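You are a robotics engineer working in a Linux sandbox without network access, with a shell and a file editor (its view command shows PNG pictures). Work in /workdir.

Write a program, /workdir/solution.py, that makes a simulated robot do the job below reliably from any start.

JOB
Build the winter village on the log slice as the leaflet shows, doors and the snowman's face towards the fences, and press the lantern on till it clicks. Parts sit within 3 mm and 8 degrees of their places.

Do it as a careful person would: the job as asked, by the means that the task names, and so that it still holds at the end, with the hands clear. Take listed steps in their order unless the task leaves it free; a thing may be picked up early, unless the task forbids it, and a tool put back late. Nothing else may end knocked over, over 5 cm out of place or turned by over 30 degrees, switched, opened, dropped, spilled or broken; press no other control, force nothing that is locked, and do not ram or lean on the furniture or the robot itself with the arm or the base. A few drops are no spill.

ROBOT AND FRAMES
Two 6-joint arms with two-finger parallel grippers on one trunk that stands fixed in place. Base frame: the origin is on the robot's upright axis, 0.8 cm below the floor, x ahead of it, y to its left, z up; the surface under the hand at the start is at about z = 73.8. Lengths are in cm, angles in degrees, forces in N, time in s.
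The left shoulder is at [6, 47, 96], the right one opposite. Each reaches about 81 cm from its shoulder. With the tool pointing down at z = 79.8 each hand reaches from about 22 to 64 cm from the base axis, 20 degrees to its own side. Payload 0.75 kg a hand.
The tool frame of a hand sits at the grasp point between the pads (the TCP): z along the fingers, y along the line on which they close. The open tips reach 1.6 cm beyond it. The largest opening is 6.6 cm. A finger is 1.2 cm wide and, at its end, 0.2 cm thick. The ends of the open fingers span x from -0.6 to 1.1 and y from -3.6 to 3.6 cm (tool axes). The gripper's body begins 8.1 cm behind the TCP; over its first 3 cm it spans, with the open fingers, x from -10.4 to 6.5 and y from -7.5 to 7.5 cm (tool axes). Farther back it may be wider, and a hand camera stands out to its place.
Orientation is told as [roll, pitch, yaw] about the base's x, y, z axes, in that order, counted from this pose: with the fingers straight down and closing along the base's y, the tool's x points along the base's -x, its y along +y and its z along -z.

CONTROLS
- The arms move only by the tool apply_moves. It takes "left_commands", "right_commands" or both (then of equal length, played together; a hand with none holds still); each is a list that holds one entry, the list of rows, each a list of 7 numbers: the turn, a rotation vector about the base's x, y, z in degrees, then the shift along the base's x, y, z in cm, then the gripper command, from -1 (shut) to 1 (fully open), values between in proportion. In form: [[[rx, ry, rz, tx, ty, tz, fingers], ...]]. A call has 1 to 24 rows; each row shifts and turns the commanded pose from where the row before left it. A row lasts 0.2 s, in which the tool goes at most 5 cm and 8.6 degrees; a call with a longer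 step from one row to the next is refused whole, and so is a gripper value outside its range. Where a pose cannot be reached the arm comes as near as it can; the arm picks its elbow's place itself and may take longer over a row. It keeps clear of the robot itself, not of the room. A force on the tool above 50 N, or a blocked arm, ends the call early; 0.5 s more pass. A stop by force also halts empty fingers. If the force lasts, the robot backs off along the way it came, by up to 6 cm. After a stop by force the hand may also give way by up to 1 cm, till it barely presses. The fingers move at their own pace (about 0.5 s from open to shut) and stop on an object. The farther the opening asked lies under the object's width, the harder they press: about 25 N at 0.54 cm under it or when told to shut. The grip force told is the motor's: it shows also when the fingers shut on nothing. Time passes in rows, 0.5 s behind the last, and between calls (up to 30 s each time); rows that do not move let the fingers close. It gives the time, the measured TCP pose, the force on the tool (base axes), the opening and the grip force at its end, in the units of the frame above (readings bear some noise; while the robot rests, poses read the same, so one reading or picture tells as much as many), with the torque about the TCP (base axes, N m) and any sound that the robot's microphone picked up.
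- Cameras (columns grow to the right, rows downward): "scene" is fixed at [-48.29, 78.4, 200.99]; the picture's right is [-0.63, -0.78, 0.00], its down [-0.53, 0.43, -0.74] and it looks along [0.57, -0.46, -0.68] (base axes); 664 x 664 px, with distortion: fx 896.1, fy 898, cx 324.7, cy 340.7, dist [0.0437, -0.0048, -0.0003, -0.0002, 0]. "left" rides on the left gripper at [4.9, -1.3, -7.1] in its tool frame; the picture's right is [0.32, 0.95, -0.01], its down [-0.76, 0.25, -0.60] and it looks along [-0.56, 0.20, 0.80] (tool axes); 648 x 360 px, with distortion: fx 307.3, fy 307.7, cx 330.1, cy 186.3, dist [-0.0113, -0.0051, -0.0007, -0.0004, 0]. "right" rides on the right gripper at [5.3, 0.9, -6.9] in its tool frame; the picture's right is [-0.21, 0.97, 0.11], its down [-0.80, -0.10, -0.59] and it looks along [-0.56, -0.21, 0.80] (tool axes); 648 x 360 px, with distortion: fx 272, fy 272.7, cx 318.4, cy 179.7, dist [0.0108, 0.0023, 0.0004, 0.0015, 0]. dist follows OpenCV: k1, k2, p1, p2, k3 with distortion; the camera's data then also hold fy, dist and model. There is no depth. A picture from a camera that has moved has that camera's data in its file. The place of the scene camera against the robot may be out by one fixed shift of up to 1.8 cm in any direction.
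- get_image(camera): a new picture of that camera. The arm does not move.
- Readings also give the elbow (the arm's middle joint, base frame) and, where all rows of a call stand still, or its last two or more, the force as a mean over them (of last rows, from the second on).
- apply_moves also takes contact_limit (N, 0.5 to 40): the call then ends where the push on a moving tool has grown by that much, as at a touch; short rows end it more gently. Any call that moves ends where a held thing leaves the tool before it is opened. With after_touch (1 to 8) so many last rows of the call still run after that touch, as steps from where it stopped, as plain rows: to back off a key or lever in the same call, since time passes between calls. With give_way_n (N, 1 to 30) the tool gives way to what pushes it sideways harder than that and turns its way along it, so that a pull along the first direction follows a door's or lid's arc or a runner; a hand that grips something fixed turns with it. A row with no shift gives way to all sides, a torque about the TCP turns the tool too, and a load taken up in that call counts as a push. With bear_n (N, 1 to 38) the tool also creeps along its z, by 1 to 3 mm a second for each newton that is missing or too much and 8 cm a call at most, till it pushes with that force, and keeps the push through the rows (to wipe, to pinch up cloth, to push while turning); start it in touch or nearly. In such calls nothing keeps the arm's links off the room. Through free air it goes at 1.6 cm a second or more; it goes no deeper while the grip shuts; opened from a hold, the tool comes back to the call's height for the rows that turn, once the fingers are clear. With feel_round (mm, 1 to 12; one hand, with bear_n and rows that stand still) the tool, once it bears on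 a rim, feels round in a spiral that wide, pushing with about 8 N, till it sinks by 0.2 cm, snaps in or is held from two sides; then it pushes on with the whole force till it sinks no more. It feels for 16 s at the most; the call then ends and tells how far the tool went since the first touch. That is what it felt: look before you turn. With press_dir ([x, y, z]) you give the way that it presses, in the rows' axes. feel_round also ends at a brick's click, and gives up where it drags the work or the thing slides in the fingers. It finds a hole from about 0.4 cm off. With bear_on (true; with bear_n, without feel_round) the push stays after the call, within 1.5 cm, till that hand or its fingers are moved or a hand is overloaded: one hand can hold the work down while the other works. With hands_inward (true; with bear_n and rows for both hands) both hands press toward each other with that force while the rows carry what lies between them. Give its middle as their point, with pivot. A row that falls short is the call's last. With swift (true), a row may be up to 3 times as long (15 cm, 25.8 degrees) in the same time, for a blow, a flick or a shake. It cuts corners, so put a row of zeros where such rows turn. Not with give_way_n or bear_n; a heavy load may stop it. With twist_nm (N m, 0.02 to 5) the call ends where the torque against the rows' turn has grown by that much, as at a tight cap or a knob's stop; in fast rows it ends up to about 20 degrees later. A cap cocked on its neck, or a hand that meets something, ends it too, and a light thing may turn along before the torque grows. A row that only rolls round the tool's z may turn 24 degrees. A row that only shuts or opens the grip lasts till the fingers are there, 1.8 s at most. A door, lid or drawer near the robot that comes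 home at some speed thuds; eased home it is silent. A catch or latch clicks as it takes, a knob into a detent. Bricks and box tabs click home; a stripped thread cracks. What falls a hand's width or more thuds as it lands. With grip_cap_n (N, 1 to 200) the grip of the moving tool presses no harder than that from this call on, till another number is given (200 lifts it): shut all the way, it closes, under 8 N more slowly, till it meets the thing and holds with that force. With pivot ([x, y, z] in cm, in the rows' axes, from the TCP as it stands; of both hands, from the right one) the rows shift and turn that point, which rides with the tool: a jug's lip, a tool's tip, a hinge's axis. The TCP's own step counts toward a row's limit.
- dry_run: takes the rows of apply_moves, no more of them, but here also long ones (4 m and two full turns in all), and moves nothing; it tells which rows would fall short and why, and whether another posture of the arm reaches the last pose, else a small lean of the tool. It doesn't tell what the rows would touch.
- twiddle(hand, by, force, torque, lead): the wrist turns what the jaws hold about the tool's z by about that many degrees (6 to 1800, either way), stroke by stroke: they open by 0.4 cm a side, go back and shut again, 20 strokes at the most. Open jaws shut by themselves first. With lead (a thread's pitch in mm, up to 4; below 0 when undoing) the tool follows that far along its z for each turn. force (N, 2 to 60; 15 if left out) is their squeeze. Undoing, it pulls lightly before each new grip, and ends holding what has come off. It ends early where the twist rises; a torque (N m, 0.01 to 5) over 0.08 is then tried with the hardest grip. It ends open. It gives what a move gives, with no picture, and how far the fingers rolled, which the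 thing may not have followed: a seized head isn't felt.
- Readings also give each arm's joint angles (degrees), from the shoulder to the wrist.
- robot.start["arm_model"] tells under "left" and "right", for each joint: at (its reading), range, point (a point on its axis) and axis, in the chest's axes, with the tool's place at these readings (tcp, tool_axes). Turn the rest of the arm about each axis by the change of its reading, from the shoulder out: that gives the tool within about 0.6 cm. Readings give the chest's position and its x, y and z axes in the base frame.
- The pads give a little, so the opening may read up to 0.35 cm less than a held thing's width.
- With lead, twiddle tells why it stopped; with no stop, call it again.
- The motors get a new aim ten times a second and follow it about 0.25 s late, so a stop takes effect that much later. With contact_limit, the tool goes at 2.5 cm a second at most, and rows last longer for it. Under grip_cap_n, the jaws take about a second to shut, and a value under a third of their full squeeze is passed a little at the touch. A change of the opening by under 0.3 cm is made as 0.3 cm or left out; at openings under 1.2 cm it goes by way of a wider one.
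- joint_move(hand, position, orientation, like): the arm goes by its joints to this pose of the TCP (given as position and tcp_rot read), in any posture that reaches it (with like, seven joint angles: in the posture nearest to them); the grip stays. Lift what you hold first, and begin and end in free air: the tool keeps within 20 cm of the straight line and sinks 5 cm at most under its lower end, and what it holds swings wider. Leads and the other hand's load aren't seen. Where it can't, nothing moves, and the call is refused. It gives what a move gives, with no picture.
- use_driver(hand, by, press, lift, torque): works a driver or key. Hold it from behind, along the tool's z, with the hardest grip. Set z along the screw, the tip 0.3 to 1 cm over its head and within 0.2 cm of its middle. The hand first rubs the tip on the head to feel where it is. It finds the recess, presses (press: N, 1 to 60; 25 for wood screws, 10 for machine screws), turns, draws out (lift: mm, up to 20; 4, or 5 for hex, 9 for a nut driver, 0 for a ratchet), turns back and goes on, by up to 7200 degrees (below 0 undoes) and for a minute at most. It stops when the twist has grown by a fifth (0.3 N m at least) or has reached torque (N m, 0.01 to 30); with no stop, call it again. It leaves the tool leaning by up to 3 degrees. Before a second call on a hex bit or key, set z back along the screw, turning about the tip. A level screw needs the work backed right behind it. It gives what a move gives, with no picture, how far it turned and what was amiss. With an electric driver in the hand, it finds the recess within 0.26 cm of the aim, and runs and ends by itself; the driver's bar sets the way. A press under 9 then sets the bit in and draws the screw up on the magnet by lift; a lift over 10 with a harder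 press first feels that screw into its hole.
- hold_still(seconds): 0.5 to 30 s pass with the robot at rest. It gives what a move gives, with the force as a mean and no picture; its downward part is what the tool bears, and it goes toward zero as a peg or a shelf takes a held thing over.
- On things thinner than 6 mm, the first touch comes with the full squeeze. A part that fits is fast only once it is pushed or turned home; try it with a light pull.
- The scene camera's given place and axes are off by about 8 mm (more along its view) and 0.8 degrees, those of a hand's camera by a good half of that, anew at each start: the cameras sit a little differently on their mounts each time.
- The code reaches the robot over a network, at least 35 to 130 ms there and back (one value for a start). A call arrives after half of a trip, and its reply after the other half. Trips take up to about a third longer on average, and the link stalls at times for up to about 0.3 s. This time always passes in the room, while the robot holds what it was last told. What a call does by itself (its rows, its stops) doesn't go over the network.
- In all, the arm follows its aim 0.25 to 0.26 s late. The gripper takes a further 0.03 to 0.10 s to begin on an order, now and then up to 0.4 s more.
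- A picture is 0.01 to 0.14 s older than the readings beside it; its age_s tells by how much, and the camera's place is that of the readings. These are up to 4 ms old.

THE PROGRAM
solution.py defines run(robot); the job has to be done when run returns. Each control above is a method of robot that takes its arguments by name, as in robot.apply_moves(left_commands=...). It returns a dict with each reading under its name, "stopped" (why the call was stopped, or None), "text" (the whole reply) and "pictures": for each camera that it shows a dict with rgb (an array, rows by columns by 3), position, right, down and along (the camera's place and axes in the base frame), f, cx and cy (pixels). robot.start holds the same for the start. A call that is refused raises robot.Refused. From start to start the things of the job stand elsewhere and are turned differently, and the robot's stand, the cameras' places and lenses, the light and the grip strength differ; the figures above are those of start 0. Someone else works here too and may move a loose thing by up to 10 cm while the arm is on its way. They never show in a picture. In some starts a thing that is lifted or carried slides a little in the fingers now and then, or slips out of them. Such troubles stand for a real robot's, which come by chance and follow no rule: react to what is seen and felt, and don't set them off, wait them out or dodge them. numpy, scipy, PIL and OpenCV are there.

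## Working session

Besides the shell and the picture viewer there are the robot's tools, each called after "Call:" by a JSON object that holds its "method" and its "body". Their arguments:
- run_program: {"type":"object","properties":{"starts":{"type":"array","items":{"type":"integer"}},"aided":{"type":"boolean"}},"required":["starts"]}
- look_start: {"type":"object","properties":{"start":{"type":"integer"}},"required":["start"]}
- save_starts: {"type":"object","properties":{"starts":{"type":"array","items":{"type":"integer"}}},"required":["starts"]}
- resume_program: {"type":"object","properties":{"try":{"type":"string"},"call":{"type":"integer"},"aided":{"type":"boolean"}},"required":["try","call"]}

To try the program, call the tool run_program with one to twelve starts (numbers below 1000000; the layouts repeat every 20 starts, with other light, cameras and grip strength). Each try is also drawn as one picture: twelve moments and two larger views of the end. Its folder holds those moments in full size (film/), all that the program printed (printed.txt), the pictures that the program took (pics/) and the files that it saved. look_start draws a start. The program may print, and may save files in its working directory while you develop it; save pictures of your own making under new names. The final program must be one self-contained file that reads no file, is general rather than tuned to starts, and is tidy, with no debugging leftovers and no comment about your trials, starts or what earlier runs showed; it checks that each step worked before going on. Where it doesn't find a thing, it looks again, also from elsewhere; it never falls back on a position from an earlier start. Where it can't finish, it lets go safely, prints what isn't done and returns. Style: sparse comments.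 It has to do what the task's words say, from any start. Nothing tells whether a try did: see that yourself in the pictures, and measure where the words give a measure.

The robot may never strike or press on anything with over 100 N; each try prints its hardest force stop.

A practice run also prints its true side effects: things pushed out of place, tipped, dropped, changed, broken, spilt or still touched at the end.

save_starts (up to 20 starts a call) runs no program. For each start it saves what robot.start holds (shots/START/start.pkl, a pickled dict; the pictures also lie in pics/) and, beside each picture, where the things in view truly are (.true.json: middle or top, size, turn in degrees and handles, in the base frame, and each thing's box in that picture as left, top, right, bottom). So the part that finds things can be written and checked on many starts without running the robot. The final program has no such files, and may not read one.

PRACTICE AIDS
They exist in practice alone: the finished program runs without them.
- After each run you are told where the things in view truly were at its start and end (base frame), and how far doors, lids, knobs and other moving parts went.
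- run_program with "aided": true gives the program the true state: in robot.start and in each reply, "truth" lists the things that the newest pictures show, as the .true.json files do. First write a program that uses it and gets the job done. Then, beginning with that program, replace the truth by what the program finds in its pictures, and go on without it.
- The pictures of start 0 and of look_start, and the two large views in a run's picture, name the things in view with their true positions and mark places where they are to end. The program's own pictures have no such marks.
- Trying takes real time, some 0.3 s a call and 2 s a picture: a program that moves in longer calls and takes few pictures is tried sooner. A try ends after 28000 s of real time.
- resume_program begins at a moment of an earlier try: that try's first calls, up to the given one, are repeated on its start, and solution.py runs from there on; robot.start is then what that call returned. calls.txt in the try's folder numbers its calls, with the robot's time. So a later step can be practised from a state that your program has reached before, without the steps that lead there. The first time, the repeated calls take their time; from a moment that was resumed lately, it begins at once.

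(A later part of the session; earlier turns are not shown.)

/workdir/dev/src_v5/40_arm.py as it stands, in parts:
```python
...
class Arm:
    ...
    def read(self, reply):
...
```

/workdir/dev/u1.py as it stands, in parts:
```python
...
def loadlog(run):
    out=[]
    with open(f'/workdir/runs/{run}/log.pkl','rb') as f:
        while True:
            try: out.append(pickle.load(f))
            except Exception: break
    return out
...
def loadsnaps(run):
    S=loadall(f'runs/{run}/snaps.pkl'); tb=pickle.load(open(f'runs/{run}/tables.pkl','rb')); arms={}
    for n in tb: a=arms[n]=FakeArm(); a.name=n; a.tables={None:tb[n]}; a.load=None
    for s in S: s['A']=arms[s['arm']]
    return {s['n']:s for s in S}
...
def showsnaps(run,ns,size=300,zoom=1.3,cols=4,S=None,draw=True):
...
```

```bash
cd /workdir; export OMP_NUM_THREADS=1; cat dev/replay.py; sed -n 1,200p dev/u1.py; ls runs/019_start113 runs/019_start113/film
```

```text
"""python3 dev/replay.py RUN: replays the run's own solution.py on its log and dumps snapshots (snaps.pkl)."""
import sys, pickle, numpy as np, os, inspect
run=sys.argv[1]; os.chdir(f'/workdir/runs/{run}')
src=open('solution.py').read().split('import pickle as _pickle')[0]
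G={'__name__':'sol','note':lambda *a:None}; exec(compile(src,'solution.py','exec'),G)
f=open('log.pkl','rb'); out=open('snaps.pkl','wb')
class Refused(Exception): pass
class Rb:
    Refused=Refused; n=0
    def __init__(s): s.start=pickle.load(f)[2]
    def __getattr__(s,name):
        def call(**k):
            nm,kk,o=pickle.load(f); Rb.n+=1; assert nm==name,(Rb.n,nm,name); Rb.last=o
            if isinstance(o,str): raise Refused(o)
            return o
        return call
SITE=[]
_init=G['Site'].__init__
def init(s,r): SITE.append(s); _init(s,r)
G['Site'].__init__=init
_look=G['Arm'].look
def look(a):
    v=_look(a); s=SITE[0]; st=inspect.stack(0)
    part=next((fr.frame.f_locals['part'] for fr in st if fr.function=='assemble' and 'part' in fr.frame.f_locals),None)
    pickle.dump(dict(n=Rb.n,arm=a.name,where=[fr.function for fr in st[1:-2]],view={k:getattr(v,k) for k in('focal','middle','rgb','frame','clear','pose','q','width','tool')},
        hold=a.hold,load=a.load and s.parts.index(a.load) if a.load in s.parts else None,part=s.parts.index(part) if part in s.parts else None,slice=s.slice,mat=s.mat,parts=[(p.name,p.pose) for p in s.parts],truth=Rb.last.get('truth'),
        cal=(a.errors,a.fitted_mount,a.given_mount,a.strain,a.shoulder)),out)
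    return v
G['Arm'].look=look
try: G['run'](Rb())
except EOFError: pass
pickle.dump({a.name:a.tables.get(None) for a in SITE[0].arms},open('tables.pkl','wb'))
print(run,Rb.n)
import pickle, numpy as np, cv2, glob, json, sys, time
np.set_printoptions(precision=2,suppress=True,linewidth=190)
def loadlog(run):
    out=[]
    with open(f'/workdir/runs/{run}/log.pkl','rb') as f:
        while True:
            try: out.append(pickle.load(f))
            except Exception: break
    return out
def mont(ims,n,fn='/workdir/tmp/a.jpg'):
    ims=[np.uint8(np.clip(i,0,255)) for i in ims]
    while len(ims)%n: ims.append(np.zeros_like(ims[0]))
    cv2.imwrite(fn,np.vstack([np.hstack(ims[i:i+n]) for i in range(0,len(ims),n)])[...,::-1],[cv2.IMWRITE_JPEG_QUALITY,92])
def loadall(fn):
    out=[]
    with open(fn,'rb') as f:
        while True:
            try: out.append(pickle.load(f))
            except Exception: break
    return out
def asview(d):
    v=View.__new__(View); v.__dict__.update(d); v.clear=v.frame.copy(); v.K=np.array([[v.focal[0],0,v.middle[0]],[0,v.focal[1],v.middle[1]],[0,0,1]]); v.smooth=cv2.GaussianBlur(np.float32(v.rgb),(0,0),.7); return v
def crop(v,c,half,size=320,gamma=.8):
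    p=v.pixels(c); h=half*v.focal[0]/((c-v.pose[:3,3])@v.pose[:3,2]); k=size/2/h
    A=np.array([[-k,0,size/2+k*p[0]],[0,-k,size/2+k*p[1]]])
    return cv2.warpAffine(np.uint8(255*(v.rgb/255.)**gamma),A,(size,size),flags=cv2.INTER_CUBIC),A
for f in sorted(glob.glob('/workdir/dev/src/*.py')): exec(compile(open(f).read(),f,'exec'))
NAMES={'white church':'church','white tower':'tower','red cottage':'cottage','blue church roof':'blue roof','brown cottage roof':'brown roof','blue spire':'spire','tall green fir':'fir','small teal spruce':'spruce','snowman body':'snowman body','snowman head':'snowman head','top hat':'hat','lamp post':'lamp post','short picket fence':'fence','yellow lantern':'lantern'}
def overlay(v,sh,T,size=300,zoom=1.1,draw=True,gamma=.8):
    H=sh.corners[:,2].max(); im,A=crop(v,carried(T,np.array([[0,0,H/2]]))[0],length(sh.corners-[0,0,H/2]).max()*zoom,size,gamma)
    if draw:
        for q in v.pixels(sh.edges(v,T)[0])@A[:,:2].T+A[:,2]: cv2.circle(im,tuple(np.rint(q).astype(int).tolist()),0,(255,0,255))
    return im
def loadset(run):
    S,parts,V=pickle.load(open(f'tmp/set_{run}.pkl','rb')); V=[asview(d) for d in V]
    for v in V: v.encode(S)
    for f in {v.focal[0] for v in V}:
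        U=[v for v in V if v.focal[0]==f]; tb=paint_table(U)
        for v in U: v.table=tb
    return S,parts,V
def note(*a): print(*a)
class R: pass
def truth_of(s):
    out=[]
    for f in glob.glob(f'shots/{s%20}/pics/*.true.json'):
        j=json.load(open(f))
        for t in (j if isinstance(j,list) else j['things']):
            if not any(u['name']==t['name'] and length(np.subtract(u['centre'],t['centre']))<1 for u in out): out.append(t)
    return out
def loadviews(run):
    S,V=pickle.load(open(f'runs/{run}/views.pkl','rb')); V=[asview(d) for d in V]; s=int(run.split('start')[1])
    r=R(); r.start=pickle.load(open(f'shots/{s%20}/start.pkl','rb')); site=Site.__new__(Site); site.arms=[Arm(r,n) for n in('left','right')]; site.slice=S; site.parts=[]
    for v in V: v.arm=site.arms[v.arm=='right']
    site.views=V; site.mat=find_mat(V[::2],S); colour_code(site,V)
    tr=truth_of(s); lg=tr[0]; G=S@inverse(shift([*lg['centre'][:2],lg['foot_top_z'][1]])@turn(2,lg['yaw']*DEG))
    parts=[(NAMES[t['name']],G@shift([*t['centre'][:2],t['foot_top_z'][0]])@turn(2,t['yaw']*DEG)@shift([0,.36*('head' in t['name']),0])) for t in tr if t['name'] in NAMES]
    return site,parts,V
class FakeArm: pass
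def loadsnaps(run):
    S=loadall(f'runs/{run}/snaps.pkl'); tb=pickle.load(open(f'runs/{run}/tables.pkl','rb')); arms={}
    for n in tb: a=arms[n]=FakeArm(); a.name=n; a.tables={None:tb[n]}; a.load=None
    for s in S: s['A']=arms[s['arm']]
    return {s['n']:s for s in S}
def snapview(s):
    if 'v' not in s:
        v=s['v']=asview(s['view']); v.clear=s['view']['clear']; v.arm=s['A']; v.encode(s['slice'],s['mat']); v.tables=v.arm.tables
    return s['v']
def snapsite(s):
    site=Site.__new__(Site); site.slice,site.mat=s['slice'],s['mat']; site.parts=[Part(*p) for p in s['parts']]; site.places=leaflet(); site.arms=[]; return site
def sub(f,a,b):
    f=glob.glob('/workdir/dev/src/'+f+'*')[0]; s=open(f).read(); assert s.count(a)==1,(f,a,s.count(a)); open(f,'w').write(s.replace(a,b))
def topview(site,k=5,tag=''):
    im=np.full((85*k,130*k,3),255,np.uint8); P=lambda p:np.int32(np.c_[(65-p[:,1])*k,(85-p[:,0])*k])
    for h,c in [(h,(0,150,0)) for h in site.ground()[1:]]+[(np.concatenate(p.hulls()),(200,0,0)) for p in site.parts]: cv2.polylines(im,[cv2.convexHull(P(h))],True,c)
    for p in site.parts: cv2.putText(im,p.name.split()[-1][:4],tuple(P(p.middle[None])[0].tolist()),0,.38,(0,0,0))
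    for q in P(carried(site.slice,SLICE_POINTS)): cv2.circle(im,tuple(q.tolist()),0,(0,0,0))
    for a in site.arms:
        c=tuple(P(a.shoulder[None])[0].tolist()); cv2.circle(im,c,4,(0,0,255)); cv2.circle(im,c,60*k,(150,150,255))
    cv2.putText(im,str(tag),(5,20),0,.7,(0,0,0))
    return im
def showsnaps(run,ns,size=300,zoom=1.3,cols=4,S=None,draw=True):
    S=S or loadsnaps(run); keys=sorted(S); ims=[]
    for n in ns:
        s=S[n]; nx=S[keys[min(keys.index(n)+1,len(keys)-1)]]; v=snapview(s)
        if s['load'] is not None: p=Part(s['parts'][s['load']][0],v.tool@s['hold'])
        elif s['part'] is not None: p=Part(*s['parts'][s['part']])
        else: p=None
        im=overlay(v,p.shape,p.pose,size,zoom,draw) if p else cv2.resize(v.rgb[::-1,::-1][:,144:504],(size,size))
        im=np.ascontiguousarray(im); cv2.putText(im,str(n),(3,14),0,.5,(255,255,0)); ims.append(im)
    mont(ims,cols); return S
def truecentre(s,p,far=3):
    lg=[t for t in s['truth'] if t['name']=='log slice']
    if lg: lg=lg[0]; truecentre.G=s['slice']@inverse(shift([*lg['centre'][:2],lg['foot_top_z'][1]])@turn(2,lg['yaw']*DEG))
    c=[(carried(truecentre.G,np.array([t['centre']]))[0],t) for t in s['truth'] if NAMES.get(t['name'])==p.name]
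    c=[x for x in c if length(x[0]-p.middle)<far]
    return c[0] if c else (None,None)
runs/019_start113:
calls.txt
film
film.png
log.pkl
notes.txt
pics
printed.txt
solution.py

runs/019_start113/film:
00_0s.png
01_44s.png
02_95s.png
03_146s.png
04_241s.png
05_340s.png
06_528s.png
07_730s.png
08_904s.png
09_1060s.png
10_1309s.png
11_1502s.png
```

```bash
cd /workdir; cat dev/src/25_parts.py; sed -n 1,140p dev/src/45_site.py
```

```text
# ---------------------------------------------------------------- the kit

def house(paint, long, wide, high, tenon, door, windows):
    """Door and windows are (wall, place along it, width, bottom, top); wall 0 faces -y."""
    solids = [box(paint, long, wide, 0, high), tenon]
    for colour, (wall, x, across, low, top) in [('door', door)] + [('window', window) for window in windows]:
        pane = box(colour, across, 0.1, low, top, x, 0.045 - (long if wall % 2 else wide) / 2)
        solids.append(Solid(colour, carried(turn(2, wall * np.pi / 2), pane.corners)))
    return Shape(*solids)


def gable(paint, long, *profile):
    return Solid(paint, [[x * long / 2, y * wide / 2, z] for wide, z in profile for x in (-1, 1) for y in (-1, 1)])


def roof(paint, long, wide):
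    return Shape(gable(paint, long, (wide, 0), (wide, .9), (.36 * wide, 2.25)),
                 gable('white', long + .11, (.38 * wide, 2.25), (.02, 3.05)))


def tree(paint, foot, *crown):
    return Shape(lathe('wood', (foot - .16, 0), (foot, .1), (foot, 2.55)), lathe(paint, *crown))


def picket(x):
    return Solid('white', carried(shift([x, 0, 0]) @ turn(2, np.pi / 2), gable('white', .6, (.84, .9), (.84, 3.8), (0, 4.3)).corners))


def face():
    nose = lathe('carrot', (.44, 1.1), (.08, 2.0), sides=8).corners
    eye = globe('black', .24, 0, -1, 1, sides=8).corners
    return [Solid('carrot', carried(shift(1.45 * UP) @ turn(0, np.pi / 2), nose)),
            Solid('black', eye + [-.42, -1.08, 1.85]), Solid('black', eye + [.42, -1.08, 1.85])]


SHAPES = {
    'fence': Shape(box('white', 5.6, 1.4, 0, 1), box('white', 5.6, .56, 2.7, 3.3), *map(picket, (-2.31, -.77, .77, 2.31))),
    'cottage': house('red', 4.19, 3.19, 3.8, box('wood', 2.18, 1.18, 3.7, 4.5), (0, .82, 1.05, .68, 2.8),
                     [(wall, x, .78, 1.82, 3.08) for wall, x in ((0, -1.23), (1, 0), (2, -1.23), (2, 1.23), (3, 0))]),
    'church': house('white', 4.99, 3.59, 4.4, box('wood', 2.95, 1.57, 4.3, 5.1), (0, 0, 1.1, .65, 2.85),
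                    [(wall, x, .95, 2, 3.55) for wall in (0, 2) for x in (-1.47, 1.47)]
                    + [(wall, 0, 1.05, 2.15, 3.65) for wall in (1, 3)]),
    'tower': house('white', 2.8, 2.8, 8.5, lathe('wood', (1, 8.4), (1, 9.08), (.76, 9.2)), (0, 0, 1.1, .62, 2.7),
                   [(wall, 0, 1.05, 6.25, 7.8) for wall in range(4)]),
    'spire': Shape(lathe('blue', (2.88, 0), (2.88, 1.1), (.28, 4.52)), globe('yellow', .54, 4.7, 4.4, 5, sides=8)),
    'brown roof': roof('brown', 4.8, 4),
    'blue roof': roof('blue', 5.6, 4.4),
    'snowman body': Shape(lathe('white', (2.45, 0), (2.59, .1), (2.59, 1.6)), globe('white', 3.5, 2.37, 1.1, 4),
                          lathe('wood', (.8, 3.9), (.8, 4.58), (.57, 4.7))),
    'snowman head': Shape(lathe('red', (2, 0), (2.18, .1), (2.18, .42), (2, .52)), globe('white', 2.5, 1.4, .4, 2.48),
                          lathe('white', (2, .4), (2, .8)), lathe('wood', (.6, 2.4), (.6, 2.96), (.39, 3.07)), *face()),
    'hat': Shape(lathe('black', (2.3, 0), (2.41, .07), (2.41, .16), (2.3, .22)), lathe('red', (1.63, .1), (1.63, .6)),
                 lathe('black', (1.56, .2), (1.63, 1.78))),
    'lamp post': Shape(lathe('black', (1.96, 0), (2.11, .1), (2.11, 1.2), (1.2, 1.6)), lathe('black', (1.2, 1), (1.2, 5.82)),
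                       lathe('black', (.6, 5.7), (.6, 6.5), (.4, 6.6))),
    'lantern': Shape(lathe('black', (1.45, 0), (1.6, .08), (1.6, .2)), lathe('yellow', (1.57, .1), (1.57, 1.73)),
                     lathe('black', (1.82, 1.72), (.2, 2.52))),
    'spruce': tree('teal', 2.42, (2.25, 2.92), (2.88, 3.14), (.28, 6.85)),
    'fir': tree('fir', 3.02, (3.08, 3.09), (3.95, 3.52), (.42, 8.83)),
}
SHAPES['lamp'] = Shape(*SHAPES['lamp post'].solids[:2],
                       *(Solid(solid.paint, solid.corners + 5.75 * UP) for solid in SHAPES['lantern'].solids))


# ---------------------------------------------------------------- the work place

def hand_points(width):
    """Points on the underside of a hand, in the tool's frame."""
    shares = np.r_[0, .07, .15, .25:1.01:.125][:, None, None]
    tip = (FINGER_TIP[:4] + shares * (FINGER_TIP[4:] - FINGER_TIP[:4])).reshape(-1, 2, 3)
    finger = np.concatenate([*tip, tip.mean(1), FINGER_ROOT]) + [0, width / 2, 0]
    return np.concatenate([finger, finger * [1, -1, 1],
                           grid(np.linspace(-3.3, 3.5, 4), np.linspace(-7.8, 7.8, 9), [-7.7]),
                           grid([-3.3, 3.5], np.linspace(-7.8, 7.8, 9), [-12.5]),
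                           grid([3.5, 6.8], [-2.7, -.9, .9, 2.7], [-5.3, -8.5]),
                           grid(np.linspace(-12.8, -5, 5), [-2.8, -.9, .9, 2.8], [-9.5]),
                           grid([-12.8], [-2.8, 0, 2.8], [-13, -17]),
                           grid([-4, 4], [-3.3, 0, 3.3], [-15, -18, -21, -24])])


class Relief:
    """A map of the heights of things, each given by its corners."""
    CELL, CORNER = 0.2, np.array([0, -80])

    def __init__(self, hulls):
        heights = np.zeros((800, 500), np.float32)
        for corners in sorted(hulls, key=lambda corners: corners[:, 2].max()):
            outline = cv2.convexHull(np.int32(np.rint((corners[:, :2] - self.CORNER) / self.CELL)))
            cv2.fillConvexPoly(heights, outline, float(corners[:, 2].max()))
        self.maps = {0: heights}

    def height(self, points, margin=0):
        """The greatest height within margin of each point."""
        cells = round(margin / self.CELL)
        if cells not in self.maps:
            self.maps[cells] = cv2.dilate(self.maps[0], cv2.getStructuringElement(cv2.MORPH_ELLIPSE, (2 * cells + 1,) * 2))
        return sample(self.maps[cells], (points[..., :2] - self.CORNER) / self.CELL, cv2.INTER_NEAREST)

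    def gap(self, points, margin):
        return np.min(points[..., 2] - self.height(points, margin), -1)


ROUND = 24
LEANS = np.arange(-175, 181, 5) * DEG
TIP = np.array([0.43, 0, 1.6])


def grip(height, width, yaw=0, bite=0.0, span=0.0, cost=0.0):
    """A hold at a height on a part's axis; the fingertips reach bite beyond it and must clear span."""
    grasps = tool_pose(height * UP, yaw * DEG, LEANS) @ shift(bite * UP - TIP)
    return grasps, width, max(span, width), cost


class Kind:
    """How a sort of part is recognised, held and joined.

    turns: how often its outline repeats round its axis; joint: size and depth of what fits together;
    mark: two points on the door or nose, the distance to its surroundings, the colours that set it off.
    """

    def __init__(self, turns, joint, *grips, mark=None, sure=0.24, bristly=False):
        self.turns = turn(2, np.arange(turns) * 2 * np.pi / turns)
        self.round, self.bristly = turns == ROUND, bristly
        self.joint, self.depth, self.mark, self.sure = np.array(joint[:2]), joint[2], mark, sure
        grasps, self.widths, self.spans, self.costs = map(np.array, zip(*grips))
        self.grasps = self.turns[:, None, None] @ grasps


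def door(x, y):
    return [x, y, .9], [x, y, 1.7], .85, [-1, 0, 0]


NOSE = [0, -1.35, 1.45], [0, -1.7, 1.45], .55, [1, 0, -1]
KINDS = {
    'cottage': Kind(2, (4.2, 3.2, .8), grip(2.3, 3.2), grip(2.3, 4.2, 90, cost=.3), grip(3, 3.2, cost=1.5), grip(3, 4.2, 90, cost=2),
                    mark=door(.82, -1.62)),
    'blue roof': Kind(2, (3, 1.6, .7), grip(.55, 4.4, bite=.15), grip(.9, 5.6, 90)),
    'brown roof': Kind(2, (2.2, 1.2, .7), grip(.55, 4, bite=.15, cost=1.5), grip(.9, 4.8, 90)),
    'spire': Kind(ROUND, (1, 1, .7), grip(.65, 2.9, bite=.2)),
    'tower': Kind(4, (2.8, 2.8, .8), grip(4, 2.8), grip(6.3, 2.8, cost=1), mark=door(0, -1.42)),
    'church': Kind(2, (5, 3.6, .8), grip(2.5, 3.6), grip(2.5, 5, 90, cost=.5), grip(3.5, 3.6, cost=1.5), grip(3.5, 5, 90, cost=2),
                   mark=door(0, -1.82)),
    'snowman body': Kind(ROUND, (2.6, 2.6, .8), grip(2.37, 3.4, bite=.7)),
    'snowman head': Kind(ROUND, (.8, .8, .7), grip(1.4, 2.4, bite=.6), mark=NOSE),
    'fence': Kind(2, (5.6, 1.4, .8), grip(3, .6, bite=.6, span=1.4), grip(3, 5.6, 90, bite=.3, cost=2)),
    'spruce': Kind(ROUND, (2.4, 2.4, .8), grip(3, 2.6, bite=1.2, span=3.1), grip(1.6, 2.4, span=3.1, cost=4),
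                   sure=.14, bristly=True),
    'fir': Kind(ROUND, (3, 3, .8), grip(3.2, 3.55, bite=1, span=3.7), grip(3.2, 3.6, bite=.5, span=3.7, cost=3),
                sure=.14, bristly=True),
    'lamp post': Kind(ROUND, (2.1, 2.1, .8), grip(2.6, 1.2, span=1.6), grip(4, 1.2, span=1.6, cost=1), sure=.17),
    'lantern': Kind(ROUND, (.6, .6, .59), grip(.85, 1.6, bite=.25, span=1.9)),
    'hat': Kind(ROUND, (.6, .6, .59), grip(1.05, 1.6, bite=.25, span=1.8)),
}
KINDS['lamp'] = KINDS['lamp post']


class Part:
    """A part of the kit.

    faint: it was missed in a picture without having moved; dislike: extra cost of the grasps already tried.
    """

    def __init__(self, name, pose):
        self.name, self.pose, self.faint, self.dislike = name, pose, False, 0

    @property
    def shape(self):
        return SHAPES[self.name]

    @property
    def kind(self):
        return KINDS[self.name]

    @property
    def middle(self):
        return carried(self.pose, self.shape.middle[None])[0]

    @property
    def top(self):
        return carried(self.pose, self.shape.corners)[:, 2].max()

    def hulls(self):
        return [carried(self.pose, solid.corners) for solid in self.shape.solids]

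    def tiers(self):
        """The part as a stack of slabs, each as wide as all above it."""
        points = carried(self.pose, np.r_[self.shape.corners, self.shape.skin])
        levels = np.linspace(points[:, 2].min(), self.top, 9)
        return [np.minimum(points[points[:, 2] >= low], [np.inf, np.inf, high]) for low, high in zip(levels, levels[1:])]

    def overlaps(self, other):
        points = carried(inverse(other.pose) @ self.pose, self.shape.skin[:200])
        return np.mean(other.shape.distance(points) < 0.15) > 0.4


class Place:
    """Where a part belongs: on the slice or on the part in another place.

    side is the way along the slice's x on which a neighbour stands close.
    """

    def __init__(self, name, offset, base=None, side=0):
```

```bash
cd /workdir; export OMP_NUM_THREADS=1; (time python3 dev/replay.py 019_start113) 2>&1 | tail -5 & (python3 dev/replay.py 019_start115 | tail -2); wait
```

```text
Not finished: no hand can bring the fir to its place. Not in place: fir, spruce, spruce. Lantern clicked: True.
019_start115 897
019_start113 940

real	1m41.477s
user	1m39.292s
sys	0m1.022s
```

```bash
cd /workdir; cat dev/src/40_arm.py
```

```text
# ---------------------------------------------------------------- arms

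UPPER_ARM, FOREARM, HAND = np.array([6.0, 0.0, 30.0]), 30.0, 20.0
JOINT_LOW = np.array([-170, -60, 27, -165, 14, -168]) * DEG
JOINT_HIGH = np.array([170, 68.5, 165, 165, 121, 168]) * DEG
WIDEST = 6.6
# spreads of: joint offsets, their growth with load, the shoulder's pose, the camera's mount
ERROR_SPREAD = np.r_[np.array([1, 1, 1.5, 3, 3, 3, .01, .5, .5, .3, .3, .01, .15, .15, .01]) * DEG,
                     [.3] * 3, [.15 * DEG] * 3, [.03] * 3]


def joint_loads(q):
    """Gravity's torque on each joint, as a share of its largest."""
    fore = q[..., 1] + q[..., 2]
    s, c = np.sin(fore), np.cos(fore)
    s3, c3, s4, c4 = np.sin(q[..., 3]), np.cos(q[..., 3]), np.sin(q[..., 4]), np.cos(q[..., 4])
    elbow = 0.8 * s + 0.2 * (s * c4 + c * c3 * s4)
    return np.stack([0 * s, 0.57 * np.sin(q[..., 1] + 0.2) + 0.43 * elbow, elbow,
                     -s * s3 * s4, s * c3 * c4 + c * s4, 0 * s], -1)


def forward(q):
    """Tool pose from the shoulder."""
    return (turn(2, q[..., 0]) @ turn(1, q[..., 1]) @ shift(UPPER_ARM) @ turn(1, q[..., 2])
            @ shift(FOREARM * UP) @ turn(2, q[..., 3]) @ turn(1, q[..., 4]) @ turn(2, q[..., 5])
            @ shift(HAND * UP))


def backward(T, straightest=0):
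    """Joint angles for a tool pose from the shoulder, or the nearest with the elbow at its straightest."""
    wrist = T[..., :3, 3] - HAND * T[..., :3, 2]
    upper, crook = length(UPPER_ARM), np.arctan2(UPPER_ARM[0], UPPER_ARM[2])
    bend = np.arccos(np.clip((length(wrist) ** 2 - upper ** 2 - FOREARM ** 2) / (2 * upper * FOREARM), -1, 1))
    bend = np.maximum(bend, straightest - crook)
    lift = (np.arctan2(length(wrist[..., :2]), wrist[..., 2]) - crook
            - np.arctan2(FOREARM * np.sin(bend), upper + FOREARM * np.cos(bend)))
    waist = np.arctan2(wrist[..., 1], wrist[..., 0])
    M = inverse(turn(2, waist) @ turn(1, lift + bend + crook)) @ T
    return np.stack([waist, lift, bend + crook, np.arctan2(M[..., 1, 2], M[..., 0, 2]),
                     np.arccos(np.clip(M[..., 2, 2], -1, 1)), np.arctan2(M[..., 2, 1], -M[..., 2, 0])], -1)


def tool_pose(position, yaw, lean):
    """The tool pointing down, its fingers swung by lean towards the direction yaw."""
    return shift(position) @ turn(2, yaw) @ turn(1, np.pi - lean)


class Arm:
    """One arm: its calibration, and moves that allow for the friction in its joints."""

    def __init__(self, robot, name):
        start = robot.start
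        self.robot, self.name = robot, name
        self.shoulder = np.add(start['chest position'], start['arm_model'][name]['point'][1])
        self.errors = np.zeros(len(ERROR_SPREAD))
        self.strain = np.zeros(6)
        self.load = self.hold = self.first_hold = None
        self.tables, self.clicked = {}, False
        self.read(start)
        self.opening = self.width
        self.given_mount = inverse(shift(self.shoulder) @ forward(self.q)) @ camera_pose(start['pictures'][name])
        self.fitted_mount = self.given_mount

    def read(self, reply):
        T = shift(reply[self.name + '_position'] - self.shoulder)
        T[:3, :3] = Rotation.from_euler('xyz', reply[self.name + '_tcp_rot'], degrees=True).as_matrix()
        self.q = backward(T @ turn(1, np.pi))
        self.width = reply[self.name + '_gripper_width']
        self.force = np.array(reply.get(self.name + '_mean force', reply[self.name + '_wrist_force']))
        self.clicked |= any(sound in str(reply.get('heard')) for sound in ('click', 'snap'))
        self.reply = reply

    def tool_at(self, q, errors=None):
        e = self.errors if errors is None else errors
        return shift(self.shoulder) @ motion(e[12:18]) @ forward(q + e[:6] + e[6:12] * joint_loads(q))

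    def mount(self, errors=None):
        return self.fitted_mount @ motion((self.errors if errors is None else errors)[18:])

    @property
    def tool(self):
        return self.tool_at(self.q)

    def joints_for(self, T):
        e = self.errors
        q = backward(inverse(shift(self.shoulder) @ motion(e[12:18])) @ T, JOINT_LOW[2] - 2 * DEG) - e[:6]
        return q - e[6:12] * joint_loads(q)

    def reaches(self, T):
        q = self.joints_for(T)
        return np.all((q > JOINT_LOW) & (q < JOINT_HIGH), -1)

    def tightness(self, T):
        """Cost of joints near their limits."""
        q = self.joints_for(T)
        return 2 * np.sum(np.maximum(1 - np.minimum(q - JOINT_LOW, JOINT_HIGH - q) / (20 * DEG), 0) ** 2, -1)

    def bearing(self, point):
        return np.arctan2(point[1] - self.shoulder[1], point[0] - self.shoulder[0])

    @staticmethod
    def play(q):
        """How far each joint's command must lead before the joint moves."""
        return (np.array([.14, .55, .2, .1, .12, .1]) + [0, .82, .2, 0, 0, 0] * abs(joint_loads(q))) * DEG

    @staticmethod
    def sag(q):
        return np.array([0, 2, .45, .35, .3, 0]) * joint_loads(q) * DEG

    def send(self, steps):
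        fingers = float(np.clip(2 * self.opening / WIDEST - 1, -1, 1))
        rows = [[*map(float, step[:3] / DEG), *map(float, step[3:]), fingers] for step in steps]
        self.read(self.robot.apply_moves(**{self.name + '_commands': [rows]}))
        return self.reply

    def follow(self, path, trust=1.0):
        """Goes through the joint angles of path. False if the arm was stopped.

        trust is the share of the miss at the end that the next move makes up for: none in contact.
        """
        before = reached = self.q
        strain = self.strain
        aims = [before + strain - self.sag(before)]
        for q in path:
            moving = abs(q - reached) > 0.02 * DEG + 0.1 * self.play(q) * ((q - reached) * strain < 0)
            strain = np.where(moving, np.sign(q - reached) * self.play(q), strain)
            reached = np.where(moving, q, reached)
            aims.append(reached + strain - self.sag(reached))
        poses, steps = forward(np.array(aims)), []
        for step in change(poses[:-1], poses[1:]):
            count = int(max(length(step[3:]) / 4.9, length(step[:3]) / (8.4 * DEG))) + 1
            steps += [step / count] * count
        steps.append(np.zeros(6))
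        for begin in range(0, len(steps), 24):
            if self.send(steps[begin:begin + 24])['stopped']:
                break
        self.strain = strain + reached - self.q
        if self.reply['stopped']:
            self.strain = self.sag(self.q)
        else:
            play = self.play(self.q)
            pulled = (self.q - before) * np.sign(strain) > 0.12 * DEG
            self.strain += trust * (np.where(pulled, np.sign(strain) * play, np.clip(self.strain, -play, play)) - self.strain)
        return not self.reply['stopped']

    def go(self, *goals, pace=1.2, trust=0.5):
        """Goes straight through nearby poses."""
        legs = [self.line(a, b, pace) for a, b in zip((self.tool, *goals), goals)]
        return self.follow(np.concatenate(legs), trust=trust)

    def lean_on(self, more):
        """Winds the joints' commands further against what the hand bears on."""
        before = self.q
        aim = before + self.strain - self.sag(before)
        self.send([change(forward(aim), forward(aim + more)) / 2] * 2 + [np.zeros(6)] * 2)
        self.strain = self.sag(self.q) if self.reply['stopped'] else self.strain + more + before - self.q

    def unlock(self):
        """Bends the elbow again if it has snapped through straight."""
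        angles = np.array(self.reply[self.name + '_joint angles'])
        if angles[3] < 14:
            position = self.reply[self.name + '_position'] + 4 * UP - 5 * turn(2, self.q[0])[:3, 0]
            self.read(self.robot.joint_move(hand=self.name, position=position.tolist(), orientation=self.reply[self.name + '_tcp_rot'],
                                            like=(angles + [0, -25, 0, 45, 0, -20, 0]).tolist()))
            self.strain = np.zeros(6)

    def line(self, start, goal, pace=3.0):
        """Joint angles along the straight way between two poses."""
        whole, swing = change(start, goal), abs(self.joints_for(goal) - self.joints_for(start))[2]
        count = int(max(length(whole[3:]) / pace, max(swing, length(whole[:3])) / (1.6 * pace * DEG))) + 1
        return self.joints_for(nudged(start, np.arange(1, count + 1)[:, None] / count * whole))

    def sweep(self, start, goal):
        """Joint angles along a way on which the joints turn evenly and the height changes evenly."""
        a, b = self.joints_for(start), self.joints_for(goal)
        share = np.linspace(0, 1, 301)
        path = a + share[:, None] * (b - a)
        poses = self.tool_at(path)
        poses[:, 2, 3] = np.maximum(poses[:, 2, 3], start[2, 3] + share * (goal[2, 3] - start[2, 3]))
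        path = self.joints_for(poses)
        steps = change(poses[:-1], poses[1:])
        rows = np.r_[0, np.cumsum(np.maximum(length(steps[:, 3:]) / 4, length(steps[:, :3]) / (7.5 * DEG)))]
        marks = np.linspace(min(0.3, rows[-1]), rows[-1], int(rows[-1]) + 2)
        return np.stack([np.interp(marks, rows, joint) for joint in path.T], 1)

    def still_holds(self):
        if self.reply['stopped']:
            self.set_fingers(0)
        self.load.pose = self.tool @ self.hold
        return self.width > 0.2

    def set_fingers(self, opening, rows=3):
        self.opening = min(opening, WIDEST)
        self.send(np.zeros((rows, 6)))

    def look(self):
        picture = self.robot.get_image(camera=self.name)['pictures'][self.name]
        self.q = backward(shift(-self.shoulder) @ camera_pose(picture) @ inverse(self.given_mount))
        view = View(picture, self.tool @ self.mount())
        view.q, view.width, view.tool, view.arm = self.q, self.width, self.tool, self
        view.clear[view.cover([carried(self.tool, corners) for corners in fingers(self.width)]) > 0] = 0
        return view
```

```bash
cd /workdir; export OMP_NUM_THREADS=1; cat > tmp/x.py <<'E'
exec(open('dev/u1.py').read())
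S=loadsnaps('019_start113'); ns=[n for n in sorted(S) if 854<n<892]; print(ns)
showsnaps('019_start113',ns,340,1.5,4,S)
import shutil; shutil.copy('tmp/a.jpg','tmp/b.jpg')
S=loadsnaps('019_start115'); ns=[n for n in sorted(S) if 821<n<850]; print(ns)
showsnaps('019_start115',ns,340,1.5,4,S)
E
python3 tmp/x.py
```

```text
[856, 858, 860, 864, 866, 868, 870, 874, 876, 878, 883, 888, 890]
[823, 825, 827, 831, 833, 835, 837, 842, 846, 848]
```

View /workdir/tmp/b.jpg

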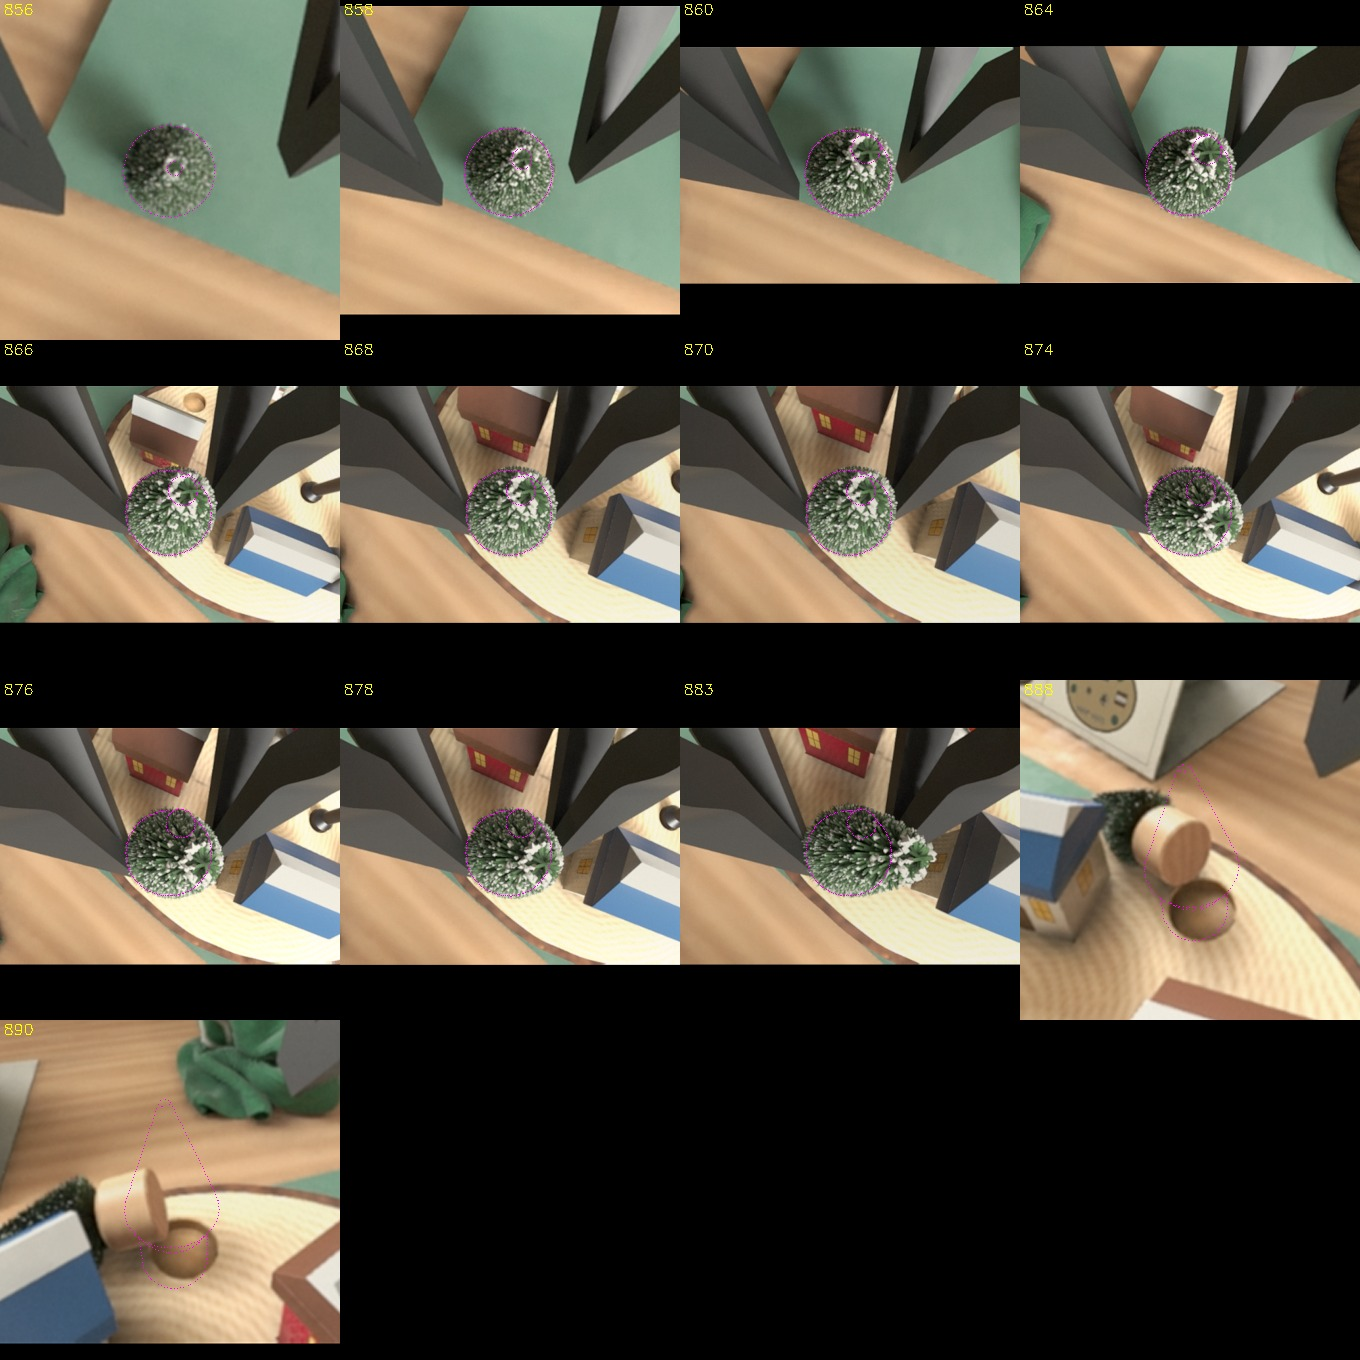

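View /workdir/tmp/a.jpg

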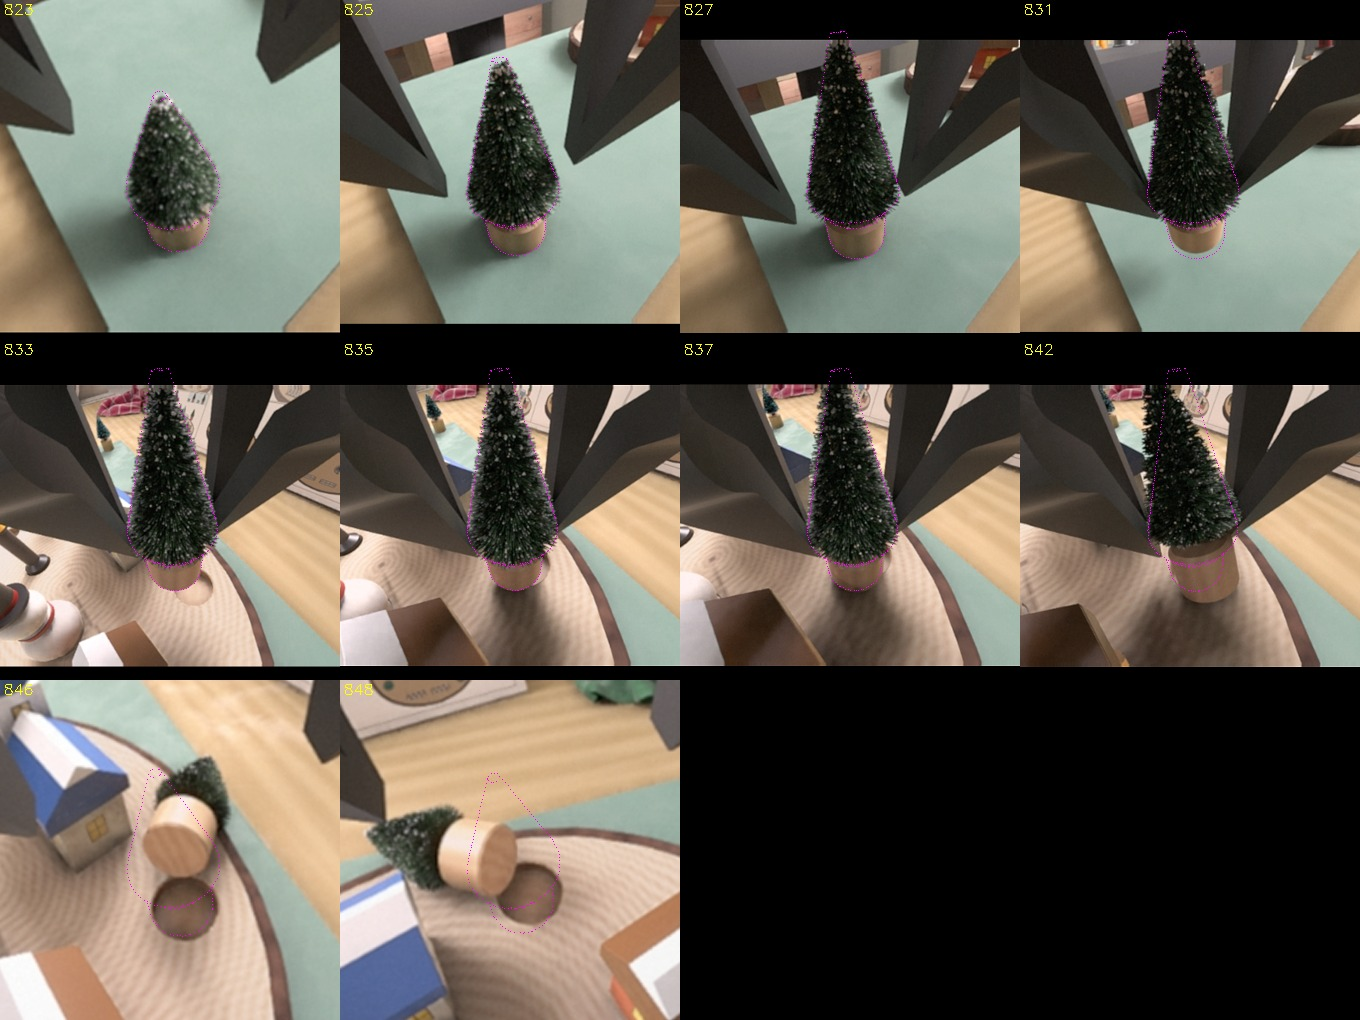

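```bash
cd /workdir; export OMP_NUM_THREADS=1; cat > tmp/x.py <<'E'
exec(open('dev/u1.py').read())
for run,a,b in (('019_start115',829,844),('019_start113',864,884)):
    L=loadlog(run)
    for n in range(a,b):
        nm,k,o=L[n]
        if nm!='apply_moves': continue
        rows=np.array(k['right_commands'][0])
        print(n,len(rows),rows[:,:6].sum(0),np.array(o['right_position']),np.array(o['right_joint angles']),o['right_wrist_force'],o['right_gripper_width'],o['right_finger_force'])
E
python3 tmp/x.py; cat dev/q17.py; cat dev/q18.py
```

```text
829 4 [ 0.15 -2.64 -0.1   0.88  0.06  3.36] [ 51.01 -40.04  79.77] [   5.9   40.7    0.    80.9    6.9   70.6 -144.7] [2.5, -0.5, -7.0] 3.48 28.9
830 4 [-0.06 -0.   -0.12 -0.11 -0.03  2.49] [ 50.97 -40.05  82.34] [   6.    38.1    0.    80.1    6.6   74.  -144. ] [-3.1, -0.4, -6.7] 3.45 29.8
832 18 [ -3.92  -3.34 -81.24   3.04  30.33   0.94] [54.71 -9.84 85.09] [ 35.4  62.1   0.   27.8   6.1  84.6 -30.9] [3.2, 2.7, 4.3] 3.45 29.8
834 7 [-0.25  0.86 -0.32  0.54 -0.29 -3.01] [55.16 -9.97 81.63] [ 34.9  67.9   0.   22.8   6.3  85.1 -31.3] [-14.1, -9.5, 2.1] 3.42 29.5
836 3 [-0.51  0.32 -0.45 -0.01 -0.3  -1.12] [55.13 -9.96 80.68] [ 34.9  67.7   0.   25.    6.4  83.  -31.4] [8.8, 8.3, 6.1] 3.39 28.8
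838 4 [ 2.17 -1.63 -0.42  0.58  0.26  2.61] [ 55.39 -10.35  80.72] [ 34.4  67.3   0.   25.6   6.9  82.7 -31.4] [21.2, 15.2, -2.6] 3.39 29.1
839 14 [-0.97  1.38  0.41 -0.06 -0.29 -3.01] [55.63 -9.84 80.44] [ 34.6  69.6   0.   21.8   7.1  83.6 -31.3] [11.3, 9.2, 6.7] 3.36 27.8
840 15 [-0.54 -5.31  0.18  0.15  1.02  1.96] [55.77 -9.59 80.3 ] [ 35.7  65.4   0.   30.4   3.8  76.6 -30.6] [24.5, 16.9, -1.3] 3.33 26.8
841 21 [-1.26  1.68 -0.03 -0.15 -0.18 -2.57] [55.83 -9.38 80.  ] [ 35.9  66.5   0.   28.7   3.6  77.2 -30.6] [-1.1, -1.8, 4.1] 3.28 25.7
843 3 [0. 0. 0. 0. 0. 0.] [55.59 -9.55 79.48] [ 35.9  67.6   0.   27.4   3.6  78.6 -30.6] [-22.4, -16.4, 1.5] 4.9 0.0
865 12 [-4.53  3.26 17.33 -7.97 22.91  0.52] [56.31 -5.03 84.96] [ 37.7  55.    0.   45.1   8.3  56.7 145.3] [0.7, -0.2, 4.3] 3.46 32.7
867 6 [-0.26  0.13  0.11  0.09  0.17 -3.14] [56.35 -4.99 81.73] [ 37.7  57.9   0.   45.5   8.7  53.8 144.9] [-5.5, -4.9, 3.9] 3.46 33.4
869 3 [ 0.36 -1.09  0.23  0.4   0.44 -0.28] [56.67 -4.67 81.15] [ 37.8  59.2   0.   44.2   8.4  53.2 144.7] [-18.4, -14.4, 1.6] 3.46 32.8
871 2 [-0.23  0.89 -0.28 -0.35 -0.11 -0.65] [56.57 -4.53 80.97] [ 37.9  59.3   0.   44.4   8.7  52.8 144.7] [0.0, -0.6, 1.7] 3.46 33.2
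872 19 [-0.11  0.    0.17  0.12  0.32 -0.74] [56.77 -3.97 80.44] [ 38.2  61.    0.   42.1   8.7  52.9 145.2] [13.9, 10.7, 8.9] 3.46 32.5
873 8 [ 6.49  0.58 -0.02 -0.11 -0.22  6.  ] [55.97 -4.53 83.01] [ 36.7  55.9   0.   47.8  15.3  52.7 141.9] [21.0, 16.6, -4.7] 3.43 32.5
875 4 [-1.79  1.84  0.34  0.14 -0.18 -3.65] [56.37 -4.46 82.08] [ 36.5  57.9   0.   45.6  15.3  53.2 141.5] [-19.8, -14.0, 0.9] 3.43 33.2
877 3 [ 0.14  0.09 -0.05  0.2  -0.   -1.01] [56.55 -4.51 81.34] [ 36.4  58.9   0.   45.2  15.4  52.6 141. ] [-5.9, -3.6, 2.6] 3.43 33.2
879 3 [-0.1   0.6  -0.18 -0.09 -0.07 -0.4 ] [56.46 -4.61 80.75] [ 36.3  59.4   0.   45.2  15.9  52.7 140.9] [-13.5, -9.8, 2.3] 3.43 32.5
880 17 [-0.42  0.32  0.13  0.23 -0.27 -1.18] [56.89 -4.71 80.28] [ 35.9  60.9   0.   43.1  16.1  53.5 140.4] [-9.4, -6.1, 4.6] 3.43 33.0
881 8 [ 0.   -0.01  0.27 -0.12  0.22 -0.03] [56.6  -4.28 79.89] [ 36.3  61.2   0.   43.4  16.4  52.6 140.4] [14.6, 12.5, 7.3] 3.33 33.0
882 12 [ 0.37 -5.91  0.14 -0.05  0.81  2.55] [56.35 -4.12 79.88] [ 37.6  58.9   0.   48.1  12.8  47.7 141.4] [20.5, 15.6, -3.7] 3.33 32.8
import re,glob,sys,numpy as np
np.set_printoptions(precision=1,suppress=True,linewidth=200)
arr=lambda s:[np.array(x.split(),float) for x in re.findall(r'\[([-\d\. e+]+)\]',s)]
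for want in sys.argv[1:]:
  n=0; Z=[]
  for f in sorted(glob.glob('runs/01[4-9]*/notes.txt')+glob.glob('runs/02*/notes.txt')):
    on=False; out=''
    for l in open(f):
        if 'PLAN' in l:
            if on and out.count('|')>1: print(f[5:8],f.split('start')[1].split('/')[0],out)
            elif on and 'D' in out: n+=1; Z.append(D)
            on=('PLAN '+want) in l and 'rest' not in l; out=''
        if not on: continue
        if 'hold met' in l: a=arr(l)
        if 'SLID' in l and np.linalg.norm(a[1][3:])>.7: out+=' S'+str(a[1][3:])
        if 'at mouth' in l: out+=' |'; k=0
        if 'pecked' in l:
            k+=1
            if k==2: out+=' P'+str(arr(l)[0])
        if ' down ' in l: D=arr(l)[0]; out+=' D'+str(D)
        if 'wiggled' in l: out+=' W'+str(arr(l)[0])
  Z=np.array(Z); print(want,'first-try',n,'Dz',np.percentile(Z[:,2],[0,10,50,90,100]),'lat',np.percentile(np.hypot(*Z[:,:2].T),[50,90,100]))
import re,glob,collections
T=collections.defaultdict(list)
for f in sorted(glob.glob('runs/01[4-9]*/notes.txt')+glob.glob('runs/02*/notes.txt')):
    cur=None
    for l in open(f):
        m=re.search(r'PLAN (.*) (left|right) cost (\S+) grip (\d) lean (\S+)',l)
        if m: key=(m[1],float(m[5]),m[4]); cur=None
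        if 'RESULT' in l:
            g='tree' if key[0] in('fir','spruce') else 'peg' if key[0] in('lantern','hat','spire','snowman head') else 'other'
            b='<-10' if key[1]<-10 else '>=30' if key[1]>=30 else '20-25' if key[1]>=20 else 'mid'
            cur=[int(l.split()[-1]),0]; T[key[0] if g=='tree' else g,b].append(cur)
        if ' sits ' in l and cur:
            o=list(map(float,re.search(r'\[(.*?)\]',l)[1].split()))
            cur[1]=max(map(abs,o))>3 or float(l.split('tilt')[1].split()[0])>6; cur=None
for k in sorted(T): print(k,len(T[k]),dict(sorted(collections.Counter(a for a,_ in T[k]).items())),'bad',[a for a,b in T[k] if b])
```

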